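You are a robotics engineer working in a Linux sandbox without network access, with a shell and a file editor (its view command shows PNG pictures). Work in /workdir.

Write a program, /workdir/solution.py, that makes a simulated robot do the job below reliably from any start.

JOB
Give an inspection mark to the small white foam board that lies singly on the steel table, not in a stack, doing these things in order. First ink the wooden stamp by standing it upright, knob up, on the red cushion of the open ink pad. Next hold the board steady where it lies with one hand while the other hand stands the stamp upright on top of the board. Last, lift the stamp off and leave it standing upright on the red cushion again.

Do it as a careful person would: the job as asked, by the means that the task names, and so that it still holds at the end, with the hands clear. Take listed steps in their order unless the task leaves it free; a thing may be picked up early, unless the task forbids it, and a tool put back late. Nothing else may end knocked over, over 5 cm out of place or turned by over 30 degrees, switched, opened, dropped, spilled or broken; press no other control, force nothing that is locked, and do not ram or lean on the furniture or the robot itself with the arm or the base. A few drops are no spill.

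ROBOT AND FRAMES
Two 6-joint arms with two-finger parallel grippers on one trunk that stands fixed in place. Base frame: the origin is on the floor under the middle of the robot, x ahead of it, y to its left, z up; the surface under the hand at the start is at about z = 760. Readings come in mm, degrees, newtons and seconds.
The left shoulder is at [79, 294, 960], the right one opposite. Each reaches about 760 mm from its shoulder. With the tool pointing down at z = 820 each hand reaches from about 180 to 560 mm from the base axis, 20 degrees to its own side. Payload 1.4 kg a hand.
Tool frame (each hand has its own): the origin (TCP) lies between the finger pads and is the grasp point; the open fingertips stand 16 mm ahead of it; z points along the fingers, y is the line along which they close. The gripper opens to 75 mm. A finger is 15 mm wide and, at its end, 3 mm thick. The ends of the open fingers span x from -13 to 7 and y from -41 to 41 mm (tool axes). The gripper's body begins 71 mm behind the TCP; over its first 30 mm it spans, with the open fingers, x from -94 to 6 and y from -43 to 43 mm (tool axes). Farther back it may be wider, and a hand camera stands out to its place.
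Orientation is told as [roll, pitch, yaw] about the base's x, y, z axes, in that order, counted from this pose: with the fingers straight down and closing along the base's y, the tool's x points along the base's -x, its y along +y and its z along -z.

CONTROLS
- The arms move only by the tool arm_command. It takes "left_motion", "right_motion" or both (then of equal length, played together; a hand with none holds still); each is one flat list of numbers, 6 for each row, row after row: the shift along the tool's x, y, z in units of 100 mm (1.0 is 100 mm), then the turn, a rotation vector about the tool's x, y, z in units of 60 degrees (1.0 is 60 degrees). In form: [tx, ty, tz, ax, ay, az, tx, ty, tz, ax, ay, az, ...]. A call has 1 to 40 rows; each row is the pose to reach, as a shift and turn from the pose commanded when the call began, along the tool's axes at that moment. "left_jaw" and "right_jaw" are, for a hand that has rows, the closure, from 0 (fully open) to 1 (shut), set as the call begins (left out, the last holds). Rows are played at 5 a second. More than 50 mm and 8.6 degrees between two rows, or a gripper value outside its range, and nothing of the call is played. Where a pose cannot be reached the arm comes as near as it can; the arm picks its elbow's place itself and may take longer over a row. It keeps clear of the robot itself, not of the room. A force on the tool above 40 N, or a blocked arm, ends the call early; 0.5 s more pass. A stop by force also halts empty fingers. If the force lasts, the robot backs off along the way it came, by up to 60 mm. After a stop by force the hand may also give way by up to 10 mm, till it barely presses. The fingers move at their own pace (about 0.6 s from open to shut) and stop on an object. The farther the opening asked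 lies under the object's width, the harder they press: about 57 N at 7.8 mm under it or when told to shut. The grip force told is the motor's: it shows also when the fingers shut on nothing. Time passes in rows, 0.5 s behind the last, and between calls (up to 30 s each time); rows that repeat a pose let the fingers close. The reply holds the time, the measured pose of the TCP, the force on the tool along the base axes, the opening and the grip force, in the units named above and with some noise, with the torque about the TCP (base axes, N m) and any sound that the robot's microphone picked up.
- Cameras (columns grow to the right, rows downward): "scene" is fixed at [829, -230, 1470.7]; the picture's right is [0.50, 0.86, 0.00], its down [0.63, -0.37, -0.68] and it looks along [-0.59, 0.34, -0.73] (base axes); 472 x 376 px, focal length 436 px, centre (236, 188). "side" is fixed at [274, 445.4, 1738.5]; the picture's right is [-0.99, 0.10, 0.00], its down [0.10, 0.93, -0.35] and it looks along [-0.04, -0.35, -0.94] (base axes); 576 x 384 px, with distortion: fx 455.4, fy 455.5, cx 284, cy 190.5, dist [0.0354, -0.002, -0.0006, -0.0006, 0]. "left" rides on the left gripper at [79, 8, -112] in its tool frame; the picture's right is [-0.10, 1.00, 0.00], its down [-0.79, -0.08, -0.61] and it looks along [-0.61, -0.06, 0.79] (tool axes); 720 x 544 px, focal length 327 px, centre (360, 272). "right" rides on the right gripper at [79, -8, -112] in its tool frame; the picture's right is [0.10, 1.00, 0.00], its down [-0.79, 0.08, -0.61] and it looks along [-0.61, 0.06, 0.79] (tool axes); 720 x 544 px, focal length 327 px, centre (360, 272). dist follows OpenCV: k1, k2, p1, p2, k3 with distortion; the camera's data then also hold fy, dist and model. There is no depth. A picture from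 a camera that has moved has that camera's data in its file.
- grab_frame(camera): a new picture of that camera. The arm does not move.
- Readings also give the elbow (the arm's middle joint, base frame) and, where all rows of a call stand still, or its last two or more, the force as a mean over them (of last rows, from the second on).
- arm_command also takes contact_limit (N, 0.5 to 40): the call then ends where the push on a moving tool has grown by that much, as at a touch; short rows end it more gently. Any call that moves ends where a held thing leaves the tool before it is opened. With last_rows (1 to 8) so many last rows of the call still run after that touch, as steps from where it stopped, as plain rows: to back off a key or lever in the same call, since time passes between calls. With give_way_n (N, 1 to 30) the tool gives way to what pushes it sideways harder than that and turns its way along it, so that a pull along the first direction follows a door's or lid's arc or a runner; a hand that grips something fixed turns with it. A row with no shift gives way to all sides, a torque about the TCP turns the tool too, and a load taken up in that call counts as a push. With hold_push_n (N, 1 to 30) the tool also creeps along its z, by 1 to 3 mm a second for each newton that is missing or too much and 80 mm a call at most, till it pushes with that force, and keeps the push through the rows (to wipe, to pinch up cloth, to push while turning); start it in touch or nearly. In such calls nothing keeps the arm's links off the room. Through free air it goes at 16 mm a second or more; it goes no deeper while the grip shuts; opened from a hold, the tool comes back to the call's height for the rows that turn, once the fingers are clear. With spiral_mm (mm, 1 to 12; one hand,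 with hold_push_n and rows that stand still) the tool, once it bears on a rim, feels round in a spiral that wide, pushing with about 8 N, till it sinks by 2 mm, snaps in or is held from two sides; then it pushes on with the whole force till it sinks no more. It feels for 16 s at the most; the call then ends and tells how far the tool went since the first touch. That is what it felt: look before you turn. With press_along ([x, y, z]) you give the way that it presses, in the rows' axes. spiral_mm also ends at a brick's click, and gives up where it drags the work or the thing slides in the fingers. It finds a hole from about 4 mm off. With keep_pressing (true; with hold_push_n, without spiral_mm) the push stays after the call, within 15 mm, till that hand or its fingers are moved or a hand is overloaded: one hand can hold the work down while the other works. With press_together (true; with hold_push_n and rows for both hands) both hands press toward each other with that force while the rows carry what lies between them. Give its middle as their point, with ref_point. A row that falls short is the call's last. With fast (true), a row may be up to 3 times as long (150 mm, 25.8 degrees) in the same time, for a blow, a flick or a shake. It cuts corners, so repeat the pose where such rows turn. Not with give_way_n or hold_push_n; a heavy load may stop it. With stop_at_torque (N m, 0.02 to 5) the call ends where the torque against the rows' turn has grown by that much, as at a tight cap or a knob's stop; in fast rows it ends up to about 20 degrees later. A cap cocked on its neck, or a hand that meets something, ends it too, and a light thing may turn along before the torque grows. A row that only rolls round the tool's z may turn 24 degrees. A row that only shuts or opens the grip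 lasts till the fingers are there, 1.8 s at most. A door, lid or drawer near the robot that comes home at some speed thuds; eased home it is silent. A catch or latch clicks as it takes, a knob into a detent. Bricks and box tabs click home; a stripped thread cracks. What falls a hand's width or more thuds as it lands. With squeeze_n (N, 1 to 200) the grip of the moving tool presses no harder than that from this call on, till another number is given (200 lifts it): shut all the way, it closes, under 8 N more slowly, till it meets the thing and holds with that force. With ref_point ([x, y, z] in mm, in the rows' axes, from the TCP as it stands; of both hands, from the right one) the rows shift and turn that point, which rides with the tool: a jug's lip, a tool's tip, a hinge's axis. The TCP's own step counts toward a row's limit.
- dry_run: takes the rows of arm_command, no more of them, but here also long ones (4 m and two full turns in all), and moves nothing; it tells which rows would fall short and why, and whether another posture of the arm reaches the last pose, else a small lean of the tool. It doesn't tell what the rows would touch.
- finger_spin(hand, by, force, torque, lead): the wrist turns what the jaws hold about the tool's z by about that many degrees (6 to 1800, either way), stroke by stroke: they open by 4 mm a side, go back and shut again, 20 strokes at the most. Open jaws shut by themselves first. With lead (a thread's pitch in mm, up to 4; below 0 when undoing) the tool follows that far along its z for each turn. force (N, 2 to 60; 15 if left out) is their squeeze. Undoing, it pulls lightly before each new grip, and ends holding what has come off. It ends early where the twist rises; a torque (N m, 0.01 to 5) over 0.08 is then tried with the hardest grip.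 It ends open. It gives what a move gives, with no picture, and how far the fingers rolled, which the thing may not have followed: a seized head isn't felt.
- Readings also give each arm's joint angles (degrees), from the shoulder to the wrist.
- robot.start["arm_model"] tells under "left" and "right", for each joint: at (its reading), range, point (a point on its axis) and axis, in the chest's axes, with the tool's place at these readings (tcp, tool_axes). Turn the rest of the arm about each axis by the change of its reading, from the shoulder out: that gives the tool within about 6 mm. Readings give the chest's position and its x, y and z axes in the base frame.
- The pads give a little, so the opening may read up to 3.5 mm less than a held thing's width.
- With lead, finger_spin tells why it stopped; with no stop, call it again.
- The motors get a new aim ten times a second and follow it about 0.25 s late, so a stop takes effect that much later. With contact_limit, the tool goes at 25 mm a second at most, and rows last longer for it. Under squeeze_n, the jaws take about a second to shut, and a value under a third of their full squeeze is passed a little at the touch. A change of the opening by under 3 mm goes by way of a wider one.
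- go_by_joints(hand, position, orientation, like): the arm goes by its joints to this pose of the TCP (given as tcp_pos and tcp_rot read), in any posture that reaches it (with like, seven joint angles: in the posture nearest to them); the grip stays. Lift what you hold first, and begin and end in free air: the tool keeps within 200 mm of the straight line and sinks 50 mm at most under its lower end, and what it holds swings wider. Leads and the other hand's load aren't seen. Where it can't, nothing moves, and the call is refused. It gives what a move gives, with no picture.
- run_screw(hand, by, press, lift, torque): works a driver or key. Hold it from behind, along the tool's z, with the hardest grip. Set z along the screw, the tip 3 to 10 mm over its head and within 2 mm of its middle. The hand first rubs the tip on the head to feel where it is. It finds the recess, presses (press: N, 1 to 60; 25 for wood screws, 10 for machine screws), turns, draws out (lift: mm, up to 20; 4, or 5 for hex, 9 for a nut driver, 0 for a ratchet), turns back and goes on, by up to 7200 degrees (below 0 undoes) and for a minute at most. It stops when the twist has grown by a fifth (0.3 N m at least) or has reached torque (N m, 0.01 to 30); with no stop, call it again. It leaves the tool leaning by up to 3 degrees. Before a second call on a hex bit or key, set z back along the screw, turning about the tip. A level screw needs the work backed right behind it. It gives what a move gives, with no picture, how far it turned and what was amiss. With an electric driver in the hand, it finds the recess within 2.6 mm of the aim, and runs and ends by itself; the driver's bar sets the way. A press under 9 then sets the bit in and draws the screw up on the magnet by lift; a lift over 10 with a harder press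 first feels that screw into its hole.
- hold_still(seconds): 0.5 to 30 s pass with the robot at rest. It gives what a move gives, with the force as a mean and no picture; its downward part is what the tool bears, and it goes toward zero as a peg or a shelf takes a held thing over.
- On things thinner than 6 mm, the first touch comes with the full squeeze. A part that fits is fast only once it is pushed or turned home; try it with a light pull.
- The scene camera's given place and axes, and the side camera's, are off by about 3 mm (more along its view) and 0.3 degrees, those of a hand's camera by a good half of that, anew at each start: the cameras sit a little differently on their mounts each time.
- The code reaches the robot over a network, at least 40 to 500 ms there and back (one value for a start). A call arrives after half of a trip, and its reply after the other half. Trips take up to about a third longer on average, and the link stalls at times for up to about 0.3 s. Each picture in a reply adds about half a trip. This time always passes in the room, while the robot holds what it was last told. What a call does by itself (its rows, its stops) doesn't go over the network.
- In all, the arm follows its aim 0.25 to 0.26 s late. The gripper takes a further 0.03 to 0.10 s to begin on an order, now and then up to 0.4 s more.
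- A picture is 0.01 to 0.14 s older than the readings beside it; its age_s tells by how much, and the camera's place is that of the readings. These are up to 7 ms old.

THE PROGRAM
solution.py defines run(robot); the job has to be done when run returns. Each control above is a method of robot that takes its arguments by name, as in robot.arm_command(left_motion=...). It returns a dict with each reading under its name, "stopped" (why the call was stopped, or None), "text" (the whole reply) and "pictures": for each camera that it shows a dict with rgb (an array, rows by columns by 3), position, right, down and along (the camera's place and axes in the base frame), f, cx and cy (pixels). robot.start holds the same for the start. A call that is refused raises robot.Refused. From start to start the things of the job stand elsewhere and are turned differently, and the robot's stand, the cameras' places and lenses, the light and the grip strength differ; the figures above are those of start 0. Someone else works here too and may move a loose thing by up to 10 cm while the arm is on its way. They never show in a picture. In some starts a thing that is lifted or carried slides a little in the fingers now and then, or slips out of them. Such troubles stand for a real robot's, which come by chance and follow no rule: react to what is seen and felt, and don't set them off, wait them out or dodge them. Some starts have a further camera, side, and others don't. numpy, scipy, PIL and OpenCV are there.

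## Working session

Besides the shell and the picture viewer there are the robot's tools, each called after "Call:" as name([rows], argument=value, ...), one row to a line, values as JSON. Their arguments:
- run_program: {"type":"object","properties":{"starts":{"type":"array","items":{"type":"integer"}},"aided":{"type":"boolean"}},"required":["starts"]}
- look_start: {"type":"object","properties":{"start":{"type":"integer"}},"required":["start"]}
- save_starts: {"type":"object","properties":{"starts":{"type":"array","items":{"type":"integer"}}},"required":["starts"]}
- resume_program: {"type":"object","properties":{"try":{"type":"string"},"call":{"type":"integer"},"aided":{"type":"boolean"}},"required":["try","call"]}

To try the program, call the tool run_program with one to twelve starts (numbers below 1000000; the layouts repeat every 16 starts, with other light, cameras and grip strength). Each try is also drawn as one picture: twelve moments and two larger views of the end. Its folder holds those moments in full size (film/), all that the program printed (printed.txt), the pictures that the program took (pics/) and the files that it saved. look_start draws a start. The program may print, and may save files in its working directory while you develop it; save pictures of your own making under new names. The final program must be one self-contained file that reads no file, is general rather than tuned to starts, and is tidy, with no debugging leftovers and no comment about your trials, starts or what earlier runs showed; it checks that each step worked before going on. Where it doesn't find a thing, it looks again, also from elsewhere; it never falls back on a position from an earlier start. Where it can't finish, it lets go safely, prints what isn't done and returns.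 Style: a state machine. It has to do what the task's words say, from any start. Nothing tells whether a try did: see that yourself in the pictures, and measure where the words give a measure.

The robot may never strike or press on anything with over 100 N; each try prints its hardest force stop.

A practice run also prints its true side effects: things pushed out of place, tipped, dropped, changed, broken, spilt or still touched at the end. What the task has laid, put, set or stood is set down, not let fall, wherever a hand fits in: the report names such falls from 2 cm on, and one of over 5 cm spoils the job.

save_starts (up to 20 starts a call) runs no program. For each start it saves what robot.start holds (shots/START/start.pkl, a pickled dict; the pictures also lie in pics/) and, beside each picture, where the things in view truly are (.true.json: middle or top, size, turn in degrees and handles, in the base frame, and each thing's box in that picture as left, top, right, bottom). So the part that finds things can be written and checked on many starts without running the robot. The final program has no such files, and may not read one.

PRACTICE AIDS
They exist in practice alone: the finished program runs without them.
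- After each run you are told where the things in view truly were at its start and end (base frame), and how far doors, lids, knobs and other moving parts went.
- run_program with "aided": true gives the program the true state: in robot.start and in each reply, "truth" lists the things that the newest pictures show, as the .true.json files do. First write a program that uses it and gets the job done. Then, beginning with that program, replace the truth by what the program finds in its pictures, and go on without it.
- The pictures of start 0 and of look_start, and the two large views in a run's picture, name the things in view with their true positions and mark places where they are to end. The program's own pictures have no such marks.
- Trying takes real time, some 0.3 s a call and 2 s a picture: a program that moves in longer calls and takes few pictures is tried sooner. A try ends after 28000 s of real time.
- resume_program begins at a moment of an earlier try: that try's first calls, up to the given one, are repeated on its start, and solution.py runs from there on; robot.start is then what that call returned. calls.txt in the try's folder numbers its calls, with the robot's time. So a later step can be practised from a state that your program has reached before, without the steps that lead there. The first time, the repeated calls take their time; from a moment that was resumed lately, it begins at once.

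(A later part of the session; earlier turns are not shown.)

```bash
cd /workdir && for r in 028_start36 028_start35 017_start20; do echo $r; grep -A40 "== hold" runs/$r/dbg.txt | grep "find\|held\|pressed\|foam" | tail -12 | cut -c1-210; done; grep -A22 "== put_back" runs/028_start35/dbg.txt | cut -c1-200
```

```text
028_start36
[ 28 t   61]   find (28, 'right') board q0.95 [ 602.4   12.6  794.1] yaw 56 lean 0.1 err [-0.5  0.2 -2.6 -2.2 -1.2  0.4] 0.2s  | true [601.0, 16.0, 777.0] yaw 56.0 tilt 0 foot 760.0
[ 31 t   67]   find (31, 'right') board q0.91 [ 602.3   10.4  794.1] yaw 56 lean 0.0 err [-0.4  1.4 -3.6 -1.7 -1.3  0.2] 0.3s  | true [601.0, 16.0, 777.0] yaw 56.0 tilt 0 foot 760.0
[ 38 t   79]   find (38, 'left') stamp q0.96 [ 408.3  181.6  774.0] yaw 99 lean 0.1 err [-3.3 -1.7  3.5 -5.6  2.9  4.1] 0.3s  | true [407.0, 183.0, 812.0] yaw -80.0 tilt 0 foot 774.0
[ 40 t   82]   find (40, 'left') stamp q0.89 [ 408.2  181.4  774.0] yaw 99 lean 0.0 err [-3.3 -1.6  2.2 -6.0  1.8  4.0] 0.2s  | true [407.0, 183.0, 812.0] yaw -80.0 tilt 0 foot 774.0
[ 44 t   88]   held (44, 'left') q0.86 [ 405.9  182.1  793.9] yaw 98 lean 1.1 d [-0.6  0.7  0.9 -1.1  0.6 -0.5]  | true [405.0, 184.0, 832.0] yaw -81.0 tilt 1 foot 793.0
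[ 46 t   92]   held (46, 'left') q0.85 [ 608.9   34.1  816.8] yaw 57 lean 0.7 d [ 0.2 -0.4  0.4 -0.4 -0.4  0.4]  | true [603.0, 43.0, 854.0] yaw -122.0 tilt 4 foot 815.0
[ 46 t   92]   pressed [21.7 -7.4  4.7  0.4 -0.7  0.8]
[ 46 t   92]   foam (46, 'left') True 279 0.96  | true [601.0, 16.0, 771.0] yaw 56.0 tilt 0 foot 753.0
[ 52 t  100]   held (52, 'left') q0.77 [ 610.3   33.9  785.5] yaw 56 lean 0.3 d [ 0.0 -0.1 -0.7  0.5  0.3  0.0]  | true [582.0, 49.0, 819.0] yaw -123.0 tilt 5 foot 780.0
[ 55 t  105]   held (55, 'left') q0.84 [ 611.3   33.2  786.3] yaw 57 lean 5.1 d [-0.1 -0.2 -0.3 -2.6 -3.9  0.2]  | true [580.0, 50.0, 819.0] yaw -123.0 tilt 0 foot 781.0
028_start35
[ 28 t   59]   find (28, 'right') board q0.93 [551.4  -4.1 794.2] yaw 167 lean 0.3 err [ 0.1 -1.7 -3.2  0.3  4.4 -1.7] 0.2s  | true [555.0, -12.0, 777.0] yaw -15.0 tilt 0 foot 760.0
[ 31 t   65]   find (31, 'right') board q0.95 [551.6  -3.7 794.2] yaw 167 lean 0.1 err [ 0.0 -1.9 -5.0  0.4  4.7 -1.5] 0.3s  | true [555.0, -12.0, 777.0] yaw -15.0 tilt 0 foot 760.0
[ 41 t   82]   find (41, 'left') stamp q0.98 [ 289.6  177.4  773.7] yaw -1 lean 0.1 err [-7.6  0.0 17.2 -1.8 -6.4 -0.7] 0.2s  | true [293.0, 177.0, 812.0] yaw -1.0 tilt 0 foot 774.0
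[ 43 t   85]   find (43, 'left') stamp q0.77 [ 291.0  179.8  773.9] yaw -0 lean 0.0 err [-8.4 -1.3 19.5 -3.7 -6.0 -1.0] 2.2s  | true [293.0, 177.0, 812.0] yaw -1.0 tilt 0 foot 774.0
[ 47 t   93]   held (47, 'left') q0.84 [ 288.6  181.4  793.5] yaw -1 lean 0.5 d [-0.4  1.4  0.8  0.3 -0.1 -0.4]  | true [291.0, 177.0, 831.0] yaw -1.0 tilt 0 foot 792.0
[ 49 t   98]   held (49, 'left') q0.86 [ 528.2    9.6  815.2] yaw -15 lean 2.1 d [-1.8 -1.5 -0.0 -1.8  1.3 -1.3]  | true [530.0, 11.0, 853.0] yaw -15.0 tilt 3 foot 813.0
[ 49 t   98]   pressed [-15.1 -15.5   1.7  -0.8   1.2  -0.5]
[ 49 t   98]   foam (49, 'left') True 315 0.96  | true [556.0, -12.0, 771.0] yaw -15.0 tilt 0 foot 754.0
[ 55 t  106]   held (55, 'left') q0.82 [ 530.4    9.6  783.7] yaw -14 lean 0.9 d [-0.4  0.7  0.0  1.0  0.4 -0.5]  | true [547.0, 23.0, 820.0] yaw -14.0 tilt 1 foot 781.0
017_start20
[ 41 t   87]   find (41, 'right') board q0.87 [ 652.1   74.8  794.1] yaw 59 lean 0.0 err [ 0.9 -1.0 -1.6 -1.8 -1.5 -0.2] 0.2s  | true [650.0, 79.0, 777.0] yaw 58.0 tilt 0 foot 760.0
[ 49 t  102]   find (49, 'left') stamp q0.77 [ 408.5  179.3  774.0] yaw 97 lean 0.2 err [ 0.1 -0.7  1.5 -5.7 -0.0  2.5] 0.9s  | true [406.0, 184.0, 812.0] yaw -81.0 tilt 0 foot 774.0
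[ 51 t  106]   find (51, 'left') stamp q0.75 [ 408.9  181.7  774.0] yaw 97 lean 0.1 err [-0.0 -2.0  0.4 -5.9 -1.8  2.7] 1.1s  | true [406.0, 184.0, 812.0] yaw -81.0 tilt 0 foot 774.0
[ 55 t  113]   held (55, 'left') q0.72 [ 407.0  182.7  792.1] yaw 97 lean 1.2 d [-0.0 -0.3  0.6  0.8 -0.2 -0.3]  | true [404.0, 184.0, 830.0] yaw -81.0 tilt 1 foot 791.0
[ 57 t  120]   held (57, 'left') q0.71 [ 657.6   99.3  814.8] yaw 59 lean 0.5 d [ 0.5 -0.8 -0.8 -0.4 -0.4 -0.3]  | true [650.0, 104.0, 854.0] yaw -118.0 tilt 4 foot 814.0
[ 57 t  120]   pressed [ 13.2 -19.4   2.2   0.3  -0.3   1.1]
[ 57 t  120]   foam (57, 'left') True 254 1.0  | true [651.0, 80.0, 771.0] yaw 58.0 tilt 0 foot 754.0
[ 63 t  128]   held (63, 'left') q0.73 [ 658.2  100.0  783.4] yaw 60 lean 0.7 d [-0.2  0.2 -0.3  0.7  0.4  0.3]  | true [637.0, 124.0, 822.0] yaw -119.0 tilt 5 foot 781.0
[ 66 t  134]   held (66, 'left') q0.75 [ 658.2  100.3  782.6] yaw 60 lean 5.2 d [ 0.2  0.6 -1.8 -0.7 -5.4  0.2]  | true [634.0, 125.0, 820.0] yaw -119.0 tilt 0 foot 781.0
[ 71 t  143]   held (71, 'left') q0.73 [ 656.2   98.5  800.6] yaw 60 lean 3.4 d [-0.6 -2.8  2.9 -1.1  1.5 -0.2]  | true [633.0, 126.0, 836.0] yaw -119.0 tilt 2 foot 796.0
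[ 73 t  150]   held (73, 'left') q0.72 [ 406.8  176.6  795.2] yaw 99 lean 0.5 d [-1.2  0.6  0.2 -0.2  0.6  0.1]  | true [392.0, 200.0, 831.0] yaw -80.0 tilt 1 foot 792.0
[ 73 t  150]   find (73, 'left') pad q0.88 [ 414.3  166.7  774.2] yaw 98 lean 0.3 err [  9.2 -15.6  -1.9  -5.3  -0.9   4.8] 0.2s  | true [406.0, 181.0, 774.0] yaw 99.0 tilt None foot 0
[ 64 t  118] == put_back
[ 65 t  124]     room 28 true 33
[ 66 t  124]   held (66, 'left') q0.84 [ 287.5  186.6  797.3] yaw -2 lean 0.5 d [-0.4  1.0  0.1  0.5  0.3 -0.5]  | true [305.0, 199.0, 833.0] yaw -2.0 tilt 2 foot 793.0
[ 66 t  124]   find (66, 'left') pad q0.67 [ 271.2  165.8  774.0] yaw -1 lean 0.1 err [-23.5 -16.8  18.6  -1.6  -5.6  -1.5] 0.2s  | true [290.0, 178.0, 774.0] yaw -1.0 tilt None foot 0
[ 68 t  124]   find (67, 'scene') pad q0.87 [ 275.6  189.6  773.9] yaw -0 lean 0.0 err  0.1s  | true [290.0, 178.0, 774.0] yaw -1.0 tilt None foot 0
[ 68 t  124]   find (68, 'side') pad q0.85 [ 291.0  179.4  773.9] yaw -1 lean 0.0 err  0.1s  | true [290.0, 178.0, 774.0] yaw -1.0 tilt None foot 0
[ 70 t  126]   held (70, 'left') q0.84 [ 281.3  186.1  793.5] yaw -1 lean 0.8 d [-0.4  0.2  0.2  0.5  0.1 -0.0]  | true [300.0, 199.0, 829.0] yaw 0.0 tilt 2 foot 790.0
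[ 70 t  126]   find (70, 'left') pad q0.72 [ 270.0  165.0  774.0] yaw -1 lean 0.0 err [-23.5 -16.8  17.9  -1.9  -5.6  -1.5] 0.3s  | true [290.0, 178.0, 774.0] yaw -1.0 tilt None foot 0
[ 72 t  128]   held (72, 'left') q0.82 [ 267.4  164.6  794.1] yaw -1 lean 0.6 d [ 0.2 -0.6 -0.3 -0.5 -0.1  0.2]  | true [285.0, 177.0, 833.0] yaw -1.0 tilt 2 foot 794.0
[ 72 t  128]   find (72, 'left') pad q0.80 [ 270.4  166.4  774.0] yaw -1 lean 0.0 err [-23.8 -17.6  17.5  -2.4  -5.7  -1.5] 0.3s  | true [290.0, 178.0, 774.0] yaw -1.0 tilt None foot 0
[ 73 t  129]     l glide [-2.5  0.9 -3.2  0.3  1.0  0.2] lag [ 0.2  0.1 -0.3 -1.2 -0.1  0.5] F [-3.5, -1.0, 0.9]
[ 74 t  131]     l glide [ 0.9  0.0  0.5  0.0 -0.3  0.1] lag [ 0.2 -0.3 -0.3 -0.7 -0.5  0.4] F [1.6, 0.2, 0.0]
[ 74 t  131]     l settle [ 0.9  0.0  0.5  0.0 -0.3  0.1]
[ 75 t  133]     l touch_down [ 3.6 -2.1 -2.1 -0.8 -1.2 -0.5] F [-0.4, 0.6, 4.5]
[ 76 t  133]   held (76, 'left') q0.67 [ 274.4  164.7  771.7] yaw -2 lean 1.1 d [-1.0  1.1 -0.2  1.9  1.4 -0.1]  | true [290.0, 177.0, 812.0] yaw -2.0 tilt 0 foot 774.0
[ 78 t  138]     l set_opening 62.0 62.1 0.0
[ 79 t  138]   held (79, 'left') q0.68 [ 274.6  163.5  771.7] yaw -2 lean 0.9 d [-0.7 -0.7 -0.4 -0.7  0.8 -0.5]  | true [291.0, 177.0, 812.0] yaw -2.0 tilt 0 foot 774.0
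[ 79 t  138] == survey
[ 79 t  138]     l set_opening 62.0 62.1 0.0
[ 81 t  146]     l travel [-0.3 -1.0 -1.9 -0.1 -0.0 -0.0] q [ 20.0  -1.0 104.0  69.0  -1.0   5.0]
[ 82 t  148]     r glide [-0.4  0.5 -1.2 -0.0  0.1 -0.2] lag [ 0.1 -0.8 -0.5  0.6  0.1 -0.2] F [7.4, 2.0, -1.4]
[ 84 t  157]     r travel [-2.5  1.4  0.1 -0.0 -0.1  0.2] q [-20.0  -2.0 105.0  69.0   1.0  -5.0]
[ 86 t  157]   find (85, 'scene') board q1.00 [547.7  -3.7 794.4] yaw 165 lean 0.5 err  0.0s  | true [554.0, -12.0, 777.0] yaw -15.0 tilt 0 foot 760.0
```

```bash
cd /workdir && wc -l src/*.py && cat src/b_vision.py
```

```text
  199 src/a_geometry.py
  543 src/b_vision.py
   58 src/c_terrain.py
  274 src/d_hands.py
  219 src/e_plans.py
  329 src/f_job.py
 1622 total


# ---------------------------------------------------------------- the things
# The stamp's origin is the middle of its foot, the pad's that of its cushion, the board's that
# of its top. Their x runs along their long side.

STAMP_HALF, CUSHION_HALF, BOARD_HALF = np.array([(29.0, 16.0), (51.4, 31.6), (76.5, 52.5)])
TRAY_HALF = np.array([55.0, 36.0])
STAMP_HEIGHT, KNOB_HEIGHT, KNOB_WIDTH = 77.0, 66.0, 30.0
CUSHION_TOP, BOARD_TOP = TABLE + 14.0, TABLE + 34.0
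FOAM_GIVE = 11.0                            # how far the held board's top sinks
KNOB, PRESSED = shift(z=KNOB_HEIGHT), shift(z=-FOAM_GIVE)


def block(half, low, high):
    return corners((-half[0], half[0]), (-half[1], half[1]), (low, high))


def turned_part(*profile):
    angles = np.linspace(0, 2 * np.pi, 28, endpoint=False)
    return np.array([(r * np.cos(a), r * np.sin(a), z) for z, r in profile for a in angles])


STAMP_PARTS = [
    np.vstack([block(STAMP_HALF - (0, 1), 5.5, 21), block(STAMP_HALF - (1, 0), 5.5, 21),
               block(STAMP_HALF - 1, 4.5, 22)]),
    turned_part((22, 10.3), (35.5, 6.2)),
    turned_part((35.5, 6.2), (47, 7)),
    turned_part((47, 7), (61, 14.1), (67, 15), (71.5, 14), (77, 11.1))]
LABEL_HALF, LABEL_TOP = 25.0, 20.0          # a label covers most of one long side of its block
BOARD_FACE, BOARD_BODY = block(BOARD_HALF - 0.5, 0, 0), block(BOARD_HALF - 0.5, -34, 0)
CUSHION_FACE = block(CUSHION_HALF, 0, 0)

# face: convex parts that show the thing's colour; body: those that may; inside and outside:
# points that should and should not show it.
Shape = namedtuple("Shape", "face body inside outside")


def flat_shape(half, face, body):
    steps = np.linspace(-0.92, 0.92, 7)
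    ring = [(x, y, 0) for x in steps * half[0] for y in (-half[1] - 7, half[1] + 7)]
    ring += [(x, y, 0) for y in steps * half[1] for x in (-half[0] - 7, half[0] + 7)]
    return Shape([face], [body], corners(steps * half[0], steps * half[1], (0,)), np.array(ring))


SHAPES = {
    "stamp": Shape(STAMP_PARTS, STAMP_PARTS,
                   np.vstack([corners((-26, -13, 0, 13, 26), (-13, 0, 13), (8, 20)),
                              corners((-8, 8), (-8, 8), (60, 66, 73)),
                              corners((0,), (0,), (30, 36, 42, 48, 54))]), np.empty((0, 3))),
    "pad": flat_shape(CUSHION_HALF, CUSHION_FACE, CUSHION_FACE),
    "board": flat_shape(BOARD_HALF, BOARD_FACE, BOARD_BODY),
    # Pressed, the board's top is no brighter than its sides, so only its far edges are clear.
    "pressed board": flat_shape(BOARD_HALF, BOARD_BODY, BOARD_BODY)}

# How the stamp can rest: upright, on a long side or on an end, or leaning on something.
UPRIGHT = np.eye(4)
FALLEN = [shift(z=16) @ turn("x", 90), shift(z=29.5) @ turn("y", 106)]
LEANING = [shift(z=12) @ turn("x", 35), shift(z=15) @ turn("x", 60),
           shift(z=18) @ turn("y", 40), shift(z=27) @ turn("y", 72)]
EITHER_WAY = turn("z", np.array([0, 180]))
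LEVEL = 5.0                                 # lean under which a thing counts as resting flat
WORK_AREA = np.array([[150.0, -480.0], [760.0, 520.0]])


def rest_like(pose):
    """Of the ways to rest on a level surface, the nearest to this pose."""
    rests = [UPRIGHT] + [rest @ way for rest in FALLEN for way in EITHER_WAY]
    return max(rests, key=lambda rest: rest[2, :3] @ pose[2, :3])


def footing(pose):
    """The frame of the surface that a thing at this pose would rest flat on."""
    return pose @ np.linalg.inv(rest_like(pose))


def rests_flat(pose):
    return lean(footing(pose)) < LEVEL


def laid_flat(pose, height):
    """The nearest pose that rests flat on a level surface at that height."""
    base = footing(pose)
    return shift(*base[:2, 3], height) @ turn("z", heading(base)) @ rest_like(pose)


def settled(pose):
    """The pose laid flat, if it nearly is."""
    return laid_flat(pose, footing(pose)[2, 3]) if rests_flat(pose) else pose


def like(pose, other):
    """Of a thing's two poses that look alike, the one nearer to other."""
    return pose if np.sum(pose[:3, :2] * other[:3, :2]) >= 0 else pose @ turn("z", 180)


def moved(before, now):
    if before is None or now is None:
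        return True
    distance, angle = gap(before, like(now, before))
    return distance > 22 or angle > 12


def within(pose, half, points):
    """How far points lie inside a level rectangle; negative outside it."""
    local = (points[..., :2] - pose[:2, 3]) @ pose[:2, :2]
    return (half - np.abs(local)).min(-1)


def surface_under(points, things):
    """Height of what the stamp would rest on at these points."""
    height = np.full(points.shape[:-1], TABLE)
    for name, half, top in (("pad", TRAY_HALF, CUSHION_TOP), ("board", BOARD_HALF, BOARD_TOP)):
        if name in things:
            height = np.where(within(things[name], half, points) > 0, top, height)
    return height


# ---------------------------------------------------------------- seeing

Sighting = namedtuple("Sighting", "pose error quality")

# Standard deviations: shifts in mm, then turns in degrees.
ANYWHERE_FLAT = np.array([60, 60, 0.5, 0.5, 0.5, 40])
ANYWHERE_LOOSE = np.array([60, 60, 4, 10, 10, 40])
AS_KNOWN = np.array([4, 4, 0.5, 0.5, 0.5, 2])
IN_FINGERS = np.array([6, 6, 6, 10, 10, 10])
EXACT = np.full(6, 0.01)
HAND_SLANT = np.array([0.01, 0.01, 3, 3, 3, 0.01])
HAND_DRIFT = np.array([3, 3, 3, 2.5, 2.5, 2.5])
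HAND_STRAY = np.array([6, 6, 3, 1, 1, 1])

HAND_ERROR_MAX = np.array([30, 30, 16, 10, 10, 15])
CAMERAS_DIFFER = np.array([30, 30, 3, 3, 3, 15])
SURE, LIKELY, FAINT = 0.88, 0.72, 0.55  # qualities of a Sighting


def camera_pose(picture):
    pose = np.eye(4)
    for column, key in enumerate(("right", "down", "along", "position")):
        pose[:3, column] = picture[key]
    pose[:3, :3] = Rotation.from_matrix(pose[:3, :3]).as_matrix()
    return pose


class View:
    """One picture: its geometry, and where it shows wood, red cushion and white foam.

    For a hand camera, mount is its pose in the tool frame, and error is the change that nudges
    the tool's pose as read to its true pose.
    """

    def __init__(self, picture, grey=None, mount=None, opening=0.0):
        self.on_hand = mount is not None
        self.mount = mount if self.on_hand else np.eye(4)
        self.tool = camera_pose(picture) @ np.linalg.inv(self.mount)
        self.focal = np.array([picture["f"], picture.get("fy") or picture["f"]], float)
        self.centre = np.array([picture["cx"], picture["cy"]], float) - 0.5
        self.distortion = np.array(picture.get("dist", np.zeros(5)), float)
        image = cv2.GaussianBlur(np.asarray(picture["rgb"], np.float32), (0, 0), 0.7)
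        self.size = np.array(image.shape[1::-1])
        self.hidden = np.zeros(image.shape[:2], bool)
        if self.on_hand:
            self.hidden = self.silhouette(self._gripper(opening), self.tool, np.zeros(6))
        self.shaded = self.hidden.copy()
        self.grey = self._table_colour(image) if grey is None else grey
        red, green, blue = cv2.split(image / self.grey.astype(np.float32))
        warm, yellow = np.log((red + 0.05) / (green + 0.05)), np.log((green + 0.05) / (blue + 0.05))
        foam = (green > 1.35) & (warm + yellow < -0.04) & (warm + yellow > -0.35)
        self.masks = {
            "stamp": (warm > 0.1) & (warm < 0.62) & (yellow > 0.1) & (warm + yellow > 0.3),
            "pad": (warm > 0.62) & (yellow < 0.25) & (red > 0.35),
            "board": bright_part(foam, blue) if self.on_hand else foam,
            "pressed board": ~grown(~grown(foam, 2), 2)}
        self.signals = {"stamp": red - blue - (red - green - 1.6 * (green - blue)).clip(0),
                        "pad": red - green - 1.2 * (green - blue).clip(0),
                        "board": blue / 2, "pressed board": blue / 2}
        self.not_table = (green > 1.6) | (np.hypot(warm, yellow) > 0.17)

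    @staticmethod
    def _gripper(opening):
        inner = opening / 2
        finger = np.vstack([corners((-5, 2), (inner, inner + 3), (16,)),
                            corners((-40, 6), (inner, inner + 31), (-52,))])
        body = corners((-94, 6), (-inner - 33, inner + 33), (-52, -100))
        return [finger, finger * (1, -1, 1), body, corners((-74, -6), (-45, 45), (-60, -140))]

    def _table_colour(self, image):
        table = corners(np.arange(220, 650, 12), np.arange(-400, 400, 12), (TABLE,))
        pixels = self.project(table, np.zeros(6))
        column, row = pixels[self.shows(pixels)].round().astype(int).T
        return np.median(image[row, column], 0)

    def project(self, points, error):
        camera = nudged(self.tool, error) @ self.mount
        local = (points - camera[:3, 3]) @ camera[:3, :3]
        flat = local[..., :2] / np.maximum(local[..., 2:], 5.0)
        if self.distortion.any():
            k1, k2, p1, p2, k3 = self.distortion
            x, y = np.moveaxis(flat.clip(-2, 2), -1, 0)
            square = x * x + y * y
            radial = 1 + square * (k1 + square * (k2 + square * k3))
            flat = np.stack([x * radial + 2 * p1 * x * y + p2 * (square + 2 * x * x),
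                             y * radial + 2 * p2 * x * y + p1 * (square + 2 * y * y)], -1)
        return flat * self.focal + self.centre

    def point_at(self, pixel, height, error):
        """Where the pixel's ray comes down to that height, and how far away; None if never."""
        camera = nudged(self.tool, error) @ self.mount
        ray = camera[:3, :3] @ np.r_[(pixel - self.centre) / self.focal, 1]
        depth = (height - camera[2, 3]) / min(ray[2], -1e-6)
        return (camera[:3, 3] + depth * ray, depth) if 0 < depth < 2500 else None

    def sample(self, image, pixels):
        column, row = np.moveaxis(pixels.clip(0, self.size - 1).round().astype(int), -1, 0)
        return image[row, column]

    def shows(self, pixels):
        return ((pixels > 3) & (pixels < self.size - 4)).all(-1) & ~self.sample(self.hidden, pixels)

    def silhouette(self, parts, pose, error):
        mask = np.zeros(self.size[::-1], np.uint8)
        for part in parts:
            pixels = self.project(place(pose, part), error).clip(-8000, 8000)
            cv2.fillConvexPoly(mask, cv2.convexHull((pixels * 8).astype(np.int32)), 1, shift=3)
        return mask > 0

    def shade(self, centres, radii, error):
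        """Note that these balls may stand between the camera and the table."""
        camera = nudged(self.tool, error) @ self.mount
        depths = (centres - camera[:3, 3]) @ camera[:3, 2]
        mask = self.shaded.astype(np.uint8)
        for pixel, radius, depth in zip(self.project(centres, error), radii, depths):
            if depth > 2 * radius and (np.abs(pixel - self.centre) < self.size).all():
                cv2.circle(mask, pixel.astype(int), int(self.focal[0] * radius / depth), 1, -1)
        self.shaded = mask > 0

    def hide_beam(self, error):
        """Note where the robot's beam stands before the table."""
        camera = nudged(self.tool, error) @ self.mount
        to_edge = BEAM[1] + (5, 0, 0) - camera[:3, 3]
        normal = np.array([to_edge[2], 0, -to_edge[0]]) @ camera[:3, :3]
        x, y = ((np.arange(size) - centre) / focal
                for size, centre, focal in zip(self.size, self.centre, self.focal))
        behind, falling = (a * x + b * y[:, None] + c > 0 for a, b, c in (normal, -camera[2, :3]))
        self.hidden |= behind & falling
        self.shaded |= self.hidden

    def covered(self, name):
        """Pixels that tell nothing about this thing, since something stands before it."""
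        return self.hidden if name == "stamp" else self.shaded | grown(self.masks["stamp"], 3)


def grown(mask, pixels):
    kernel = cv2.getStructuringElement(cv2.MORPH_ELLIPSE, (2 * pixels + 1, 2 * pixels + 1))
    return cv2.dilate(mask.astype(np.uint8), kernel) > 0


def bright_part(mask, brightness):
    """Of each patch in the mask, the part that is nearly as bright as its brightest."""
    count, labels = cv2.connectedComponents(mask.astype(np.uint8))
    levels = np.zeros(count, np.float32)
    np.maximum.at(levels, labels[mask], cv2.blur(brightness * mask, (15, 15))[mask])
    return mask & (brightness > 0.72 * levels[labels])


def outline(view, parts, pose, error):
    """Points along the outline of convex parts, from z = 0 up in their frame, and its normals."""
    rims = []
    for part in parts:
        pixels = view.project(place(pose, part), error)
        hull = cv2.convexHull(pixels.astype(np.float32), returnPoints=False)[:, 0]
        sides = np.roll(pixels[hull], -1, 0) - pixels[hull]
        lengths = np.linalg.norm(sides, axis=1) + 1e-9
        outward = sides[:, ::-1] * (1, -1) / lengths[:, None]
        rims.append((part[hull], pixels[hull], outward, lengths))
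    spacing = max(2.0, sum(rim[3].sum() for rim in rims) / 250)
    points, normals = [], []
    for rim in rims:
        vertices, _, outward, lengths = rim
        starts = np.r_[0, np.cumsum(lengths)]
        along = np.arange(spacing / 2, starts[-1], spacing)
        side = np.searchsorted(starts, along) - 1
        share = ((along - starts[side]) / lengths[side])[:, None]
        samples = vertices[side] * (1 - share) + np.roll(vertices, -1, 0)[side] * share
        beside = view.project(place(pose, samples), error) + 1.5 * outward[side]
        free = samples[:, 2] > -1
        for other in rims:
            if other is not rim:
                free &= ((beside[:, None] - other[1]) * other[2]).sum(-1).max(1) > 0
        points.append(samples[free])
        normals.append(outward[side][free])
    return np.vstack(points), np.vstack(normals)


def find_edges(view, name, pixels, normals, reach):
    """For each pixel, the spot along its normal where the thing's colour ends, if there is one."""
    offsets = np.arange(-reach - 3, reach + 3.1, 0.5)
    lines = (pixels[:, None] + normals[:, None] * offsets[:, None]).astype(np.float32)
    signal = cv2.remap(view.signals[name], lines, None, cv2.INTER_LINEAR,
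                       borderMode=cv2.BORDER_REPLICATE)
    inside = view.sample(view.masks[name], lines)
    offsets = offsets[6:-6]
    drop = signal[:, 4:-8] - signal[:, 8:-4]
    inner_edge = inside[:, 12:] * (0.4 if name == "board" else 0.9)
    score = drop * inside[:, :-12] * (1 - inner_edge) * np.exp(-0.5 * (offsets / (reach + 1)) ** 2)
    rows, best = np.arange(len(pixels)), score.argmax(1).clip(1, len(offsets) - 2)
    before, peak, after = (drop[rows, best + step] for step in (-1, 0, 1))
    fine = ((before - after) / np.minimum(2 * (before - 2 * peak + after), -1e-6)).clip(-1, 1)
    edges = pixels + normals * (offsets[best] + fine / 2)[:, None]
    return edges, (score[rows, best] > 0.03) & view.shows(edges)


def by_label(name, points):
    """Whether points of a thing's outline lie where the stamp's label may hide its wood."""
    x, y, z = np.abs(points).T
    return (name == "stamp") & (x < LABEL_HALF + 1) & (y > STAMP_HALF[1] - 2) & (z < LABEL_TOP)


def label_side(view, pose, error):
    """The pixels of the stamp's long side that faces the camera."""
    camera = np.linalg.inv(pose) @ nudged(view.tool, error) @ view.mount
    side = corners((-LABEL_HALF, LABEL_HALF), np.clip([camera[1, 3]], -16, 16), (3, LABEL_TOP))
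    return view.silhouette([side], pose, error) & (abs(camera[1, 3]) > STAMP_HALF[1])


def fit(view, name, start, expected, spread, error_spread, reaches=(14, 10, 7, 5, 3, 2, 2)):
    """Fit a thing's pose and the hand's error to the edges; start and expected are Sightings."""
    shape, pose, error = SHAPES[name], start.pose, start.error
    covered = view.covered(name)
    stiffness = 1 / np.r_[spread, error_spread] ** 2
    for reach in reaches:
        points, normals = outline(view, shape.face, pose, error)
        if len(points) < 10:
            return Sighting(pose, error, 0.0)

        def pixels(change):
            return view.project(place(nudged(pose, change[:6]), points), error + change[6:])

        now = pixels(np.zeros(12))
        edges, found = find_edges(view, name, now, normals, reach)
        found &= ~view.sample(covered, edges + 2 * normals)
        if reach > 2:
            found &= ~by_label(name, points)
        slopes = np.array([((pixels(0.01 * step) - now) * normals).sum(1) / 0.01
                           for step in np.eye(12)]).T
        misses = ((edges - now) * normals).sum(1)
        pull = np.r_[difference(pose, expected.pose), expected.error - error] * stiffness
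        change = np.zeros(12)
        for _ in range(4):
            weights = 0.4 * found / (1 + ((misses - slopes @ change) / (0.25 * reach)) ** 2)
            change = np.linalg.solve(slopes.T @ (slopes * weights[:, None]) + np.diag(stiffness),
                                     slopes.T @ (weights * misses) + pull)
        pose, error = nudged(pose, change[:6]), error + change[6:]
    return Sighting(pose, error, fit_quality(view, name, pose, error))


def fit_quality(view, name, pose, error):
    """1 where colour fills the outline, stops at it and the whole is in view; down to 0."""
    shape, mask, covered = SHAPES[name], view.masks[name], view.covered(name)
    points, normals = outline(view, shape.face, pose, error)
    if len(points) < 10:
        return 0.0
    pixels = view.project(place(pose, points), error)
    seen = view.shows(pixels) & ~view.sample(covered, pixels + 2 * normals)
    edges, found = find_edges(view, name, pixels, normals, 4)
    slack = 1.2 if name != "board" else 1.2 + len(points) / 150
    found &= np.linalg.norm(edges - pixels, axis=1) < slack
    telling = seen & (found | ~by_label(name, points))
    face = view.silhouette(shape.face, pose, error) & ~covered
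    if name == "stamp":
        face &= mask | ~label_side(view, pose, error)
    if telling.sum() < 10 or not face.any():
        return 0.0
    body = grown(view.silhouette(shape.body, pose, error), 2)
    ring = grown(body, 4) & ~body & ~covered
    spill = mask[ring].mean() if ring.any() else 1.0
    agreement = (found[telling].mean() + mask[face].mean()) / 2
    return max(0.0, agreement - 1.5 * spill - 0.3 * (1 - seen.mean()))


def evidence_for(view, name):
    """An image: 1 where the thing's colour shows, -1 where not, 0 where that cannot be told."""
    evidence = np.where(view.covered(name), 0.0, view.masks[name] * 2.0 - 1)
    evidence = np.pad(evidence[1:-1, 1:-1], 1).astype(np.float32)
    return cv2.GaussianBlur(evidence, (0, 0), 3.0 if view.on_hand else 1.0)


def match(view, name, evidence, poses, error):
    """How well the thing at the poses would explain the evidence, up to 1."""
    inside, outside = (view.sample(evidence, view.project(place(poses, points), error))
                       for points in (SHAPES[name].inside, SHAPES[name].outside))
    return inside.mean(-1) - outside.clip(0).sum(-1) / max(outside.shape[-1], 1)


def unmoved(view, name, pose, error):
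    """A guess: the thing is still at that pose, and the hand leans so as to see it there."""
    if not view.on_hand:
        return Sighting(pose, error, 0.0)
    evidence, leans = evidence_for(view, name), np.arange(-9, 9.1, 1.5)
    return better(*(Sighting(pose, error + change, match(view, name, evidence, pose, error + change)
                             - np.linalg.norm(change) / 100)
                    for change in corners([0], [0], (-12, 0, 12), leans, leans, [0])))


def anywhere(view, name, error, things, rests):
    """Guesses: poses on the table that would best explain the patches of the thing's colour."""
    shape, evidence = SHAPES[name], evidence_for(view, name)
    heights = {"stamp": (TABLE, CUSHION_TOP, BOARD_TOP), "pad": (CUSHION_TOP,),
               "board": (BOARD_TOP,)}[name]
    size = np.ptp(shape.inside, axis=0).max()
    steps = np.linspace(-0.3, 0.3, 9) * size
    mask = grown(view.masks[name], 1).astype(np.uint8)
    _, _, stats, middles = cv2.connectedComponentsWithStats(mask)
    patches = 1 + np.argsort(-stats[1:, cv2.CC_STAT_AREA])[:12]
    guesses = []
    for patch, height, rest in itertools.product(patches, heights, rests):
        middle = place(rest, shape.inside).mean(0)
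        hit = view.point_at(middles[patch], height + middle[2], error)
        if hit is None or (hit[0][:2] < WORK_AREA[0]).any() or (hit[0][:2] > WORK_AREA[1]).any():
            continue
        if not 0.05 < stats[patch, cv2.CC_STAT_AREA] / (size * view.focal[0] / hit[1]) ** 2 < 4:
            continue
        period = 180 if rest is UPRIGHT else 360
        x, y, yaw = corners(steps, steps, range(0, period, 12)).T
        poses = (shift(hit[0][0] + x, hit[0][1] + y, height) @ turn("z", yaw)
                 @ shift(-middle[0], -middle[1]) @ rest)
        score = match(view, name, evidence, poses, error)
        if name == "stamp":
            below = surface_under(place(poses, np.array([(0.0, 0.0, 20.0)]))[:, 0], things)
            score[below != height] = -1
        for _ in range(2):
            best = score.argmax()
            guesses.append(Sighting(poses[best], error, score[best]))
            score[np.abs(wrap(yaw - yaw[best], period)) < 30] = -1
    guesses.sort(key=lambda guess: -guess.quality)
    return [guess for guess in guesses[:2 + 2 * len(rests)] if guess.quality > 0]


def better(*sightings):
    return max(sightings, key=lambda sighting: sighting.quality)


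def best_fit(view, name, guesses, error, spread, things):
    """The best Sighting that grows out of the guesses."""
    best = Sighting(None, error, 0.0)
    for guess in guesses:
        if view.on_hand:
            sighting = fit(view, name, guess, guess._replace(error=error), spread, HAND_SLANT)
        else:
            sighting = fit(view, name, guess, guess, spread, EXACT, (5, 4, 3, 2, 2))
        doubt = max((np.abs(sighting.error) / HAND_ERROR_MAX).max() - 1, 0)
        if name == "stamp" and rests_flat(sighting.pose):
            foot = footing(sighting.pose)[:3, 3]
            doubt += 0.1 * (abs(foot[2] - surface_under(foot, things)) > 7)
        best = better(best, sighting._replace(quality=sighting.quality - doubt))
        if best.quality > SURE:
            break
    return best


def searches(view, name, error, known, things):
    """Guesses and their spreads, the likeliest first."""
    as_known = [] if known is None else [unmoved(view, name, known, error)]
    if as_known and rests_flat(known):
        yield as_known, ANYWHERE_FLAT
    yield anywhere(view, name, error, things, [UPRIGHT]), ANYWHERE_FLAT
    if name == "stamp":
        yield anywhere(view, name, error, things, FALLEN), ANYWHERE_FLAT
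        yield as_known + anywhere(view, name, error, things, FALLEN + LEANING), ANYWHERE_LOOSE


def find(view, name, error, things):
    """The best Sighting of a thing, wherever it is in the view."""
    known = things.get(name)
    if name == "stamp" and known is not None and rests_flat(known):
        known = laid_flat(known, surface_under(known[:3, 3], things))
    best, spread = Sighting(None, error, 0.0), ANYWHERE_FLAT
    for guesses, freedom in searches(view, name, error, known, things):
        sighting = best_fit(view, name, guesses, error, freedom, things)
        rival = freedom is ANYWHERE_LOOSE or moved(best.pose, sighting.pose)
        if sighting.quality > best.quality + 0.08 * rival:
            best, spread = sighting, freedom
        if best.quality > SURE:
            break
    if best.pose is None or known is None:
        return best
    best = best._replace(pose=like(best.pose, known))
    if view.on_hand and not moved(known, best.pose):
        spread = np.r_[AS_KNOWN[:2], spread[2:5], AS_KNOWN[5]]
        best = fit(view, name, best, Sighting(known, error, 0.0), spread, HAND_DRIFT, (3, 2))
    return best


def find_fixed(views, names, things):
    """Sightings of the named things by the fixed cameras, the mean of those that agree."""
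    sightings = {name: [] for name in names}
    for view in views:
        in_this_view = dict(things)
        for name in names:
            sightings[name].append(find(view, name, np.zeros(6), in_this_view))
            if sightings[name][-1].quality >= FAINT:
                in_this_view[name] = settled(sightings[name][-1].pose)
    for name, seen in sightings.items():
        best = better(*seen)
        changes = [difference(best.pose, like(sighting.pose, best.pose))
                   for sighting in seen if sighting.quality >= LIKELY]
        changes = [change for change in changes if (np.abs(change) < CAMERAS_DIFFER).all()]
        if changes:
            best = best._replace(pose=nudged(best.pose, np.mean(changes, 0)))
        sightings[name] = best
    return sightings


def find_held(view, expected, error):
    """The Sighting of the stamp near its expected pose, where it may have swung or slid."""
    tool = nudged(view.tool, error)
    about_knob = expected @ KNOB
    best = Sighting(None, error, 0.0)
    for slide, swing in itertools.product((0, 10), (0, 15, -15, 32, -32, 50, -50)):
        guess = nudged(about_knob, np.r_[0, 0, -slide, swing * tool[:3, 1]]) @ np.linalg.inv(KNOB)
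        start = Sighting(guess, error, 0.0)
        sighting = fit(view, "stamp", start, start, IN_FINGERS, EXACT)
        if sighting.quality > best.quality + 0.04:
            best = sighting
        if best.quality > 0.8:
            break
    return best


def error_by_pressed_board(view, top, error):
    """The hand's error as the pressed board shows it, or else as it was."""
    start, reaches = Sighting(top, error, 0.0), (40, 28, 20, 14, 9, 6, 4)
    sighting = fit(view, "pressed board", start, start, EXACT, HAND_STRAY, reaches)
    return sighting.error if (np.abs(sighting.error - error) < 5 * HAND_STRAY).all() else error


def foam_around(view, foot, error):
    """Whether the view shows the board all round the stamp's foot at that pose."""
    steps = np.linspace(-1, 1, 21)
    pixels = view.project(place(foot, corners(*np.outer(STAMP_HALF + 3, steps), (0,))), error)
    pixels = pixels[view.shows(pixels) & ~view.sample(view.covered("board"), pixels)]
    return len(pixels) < 20 or view.sample(view.masks["pressed board"], pixels).mean() > 0.8
```

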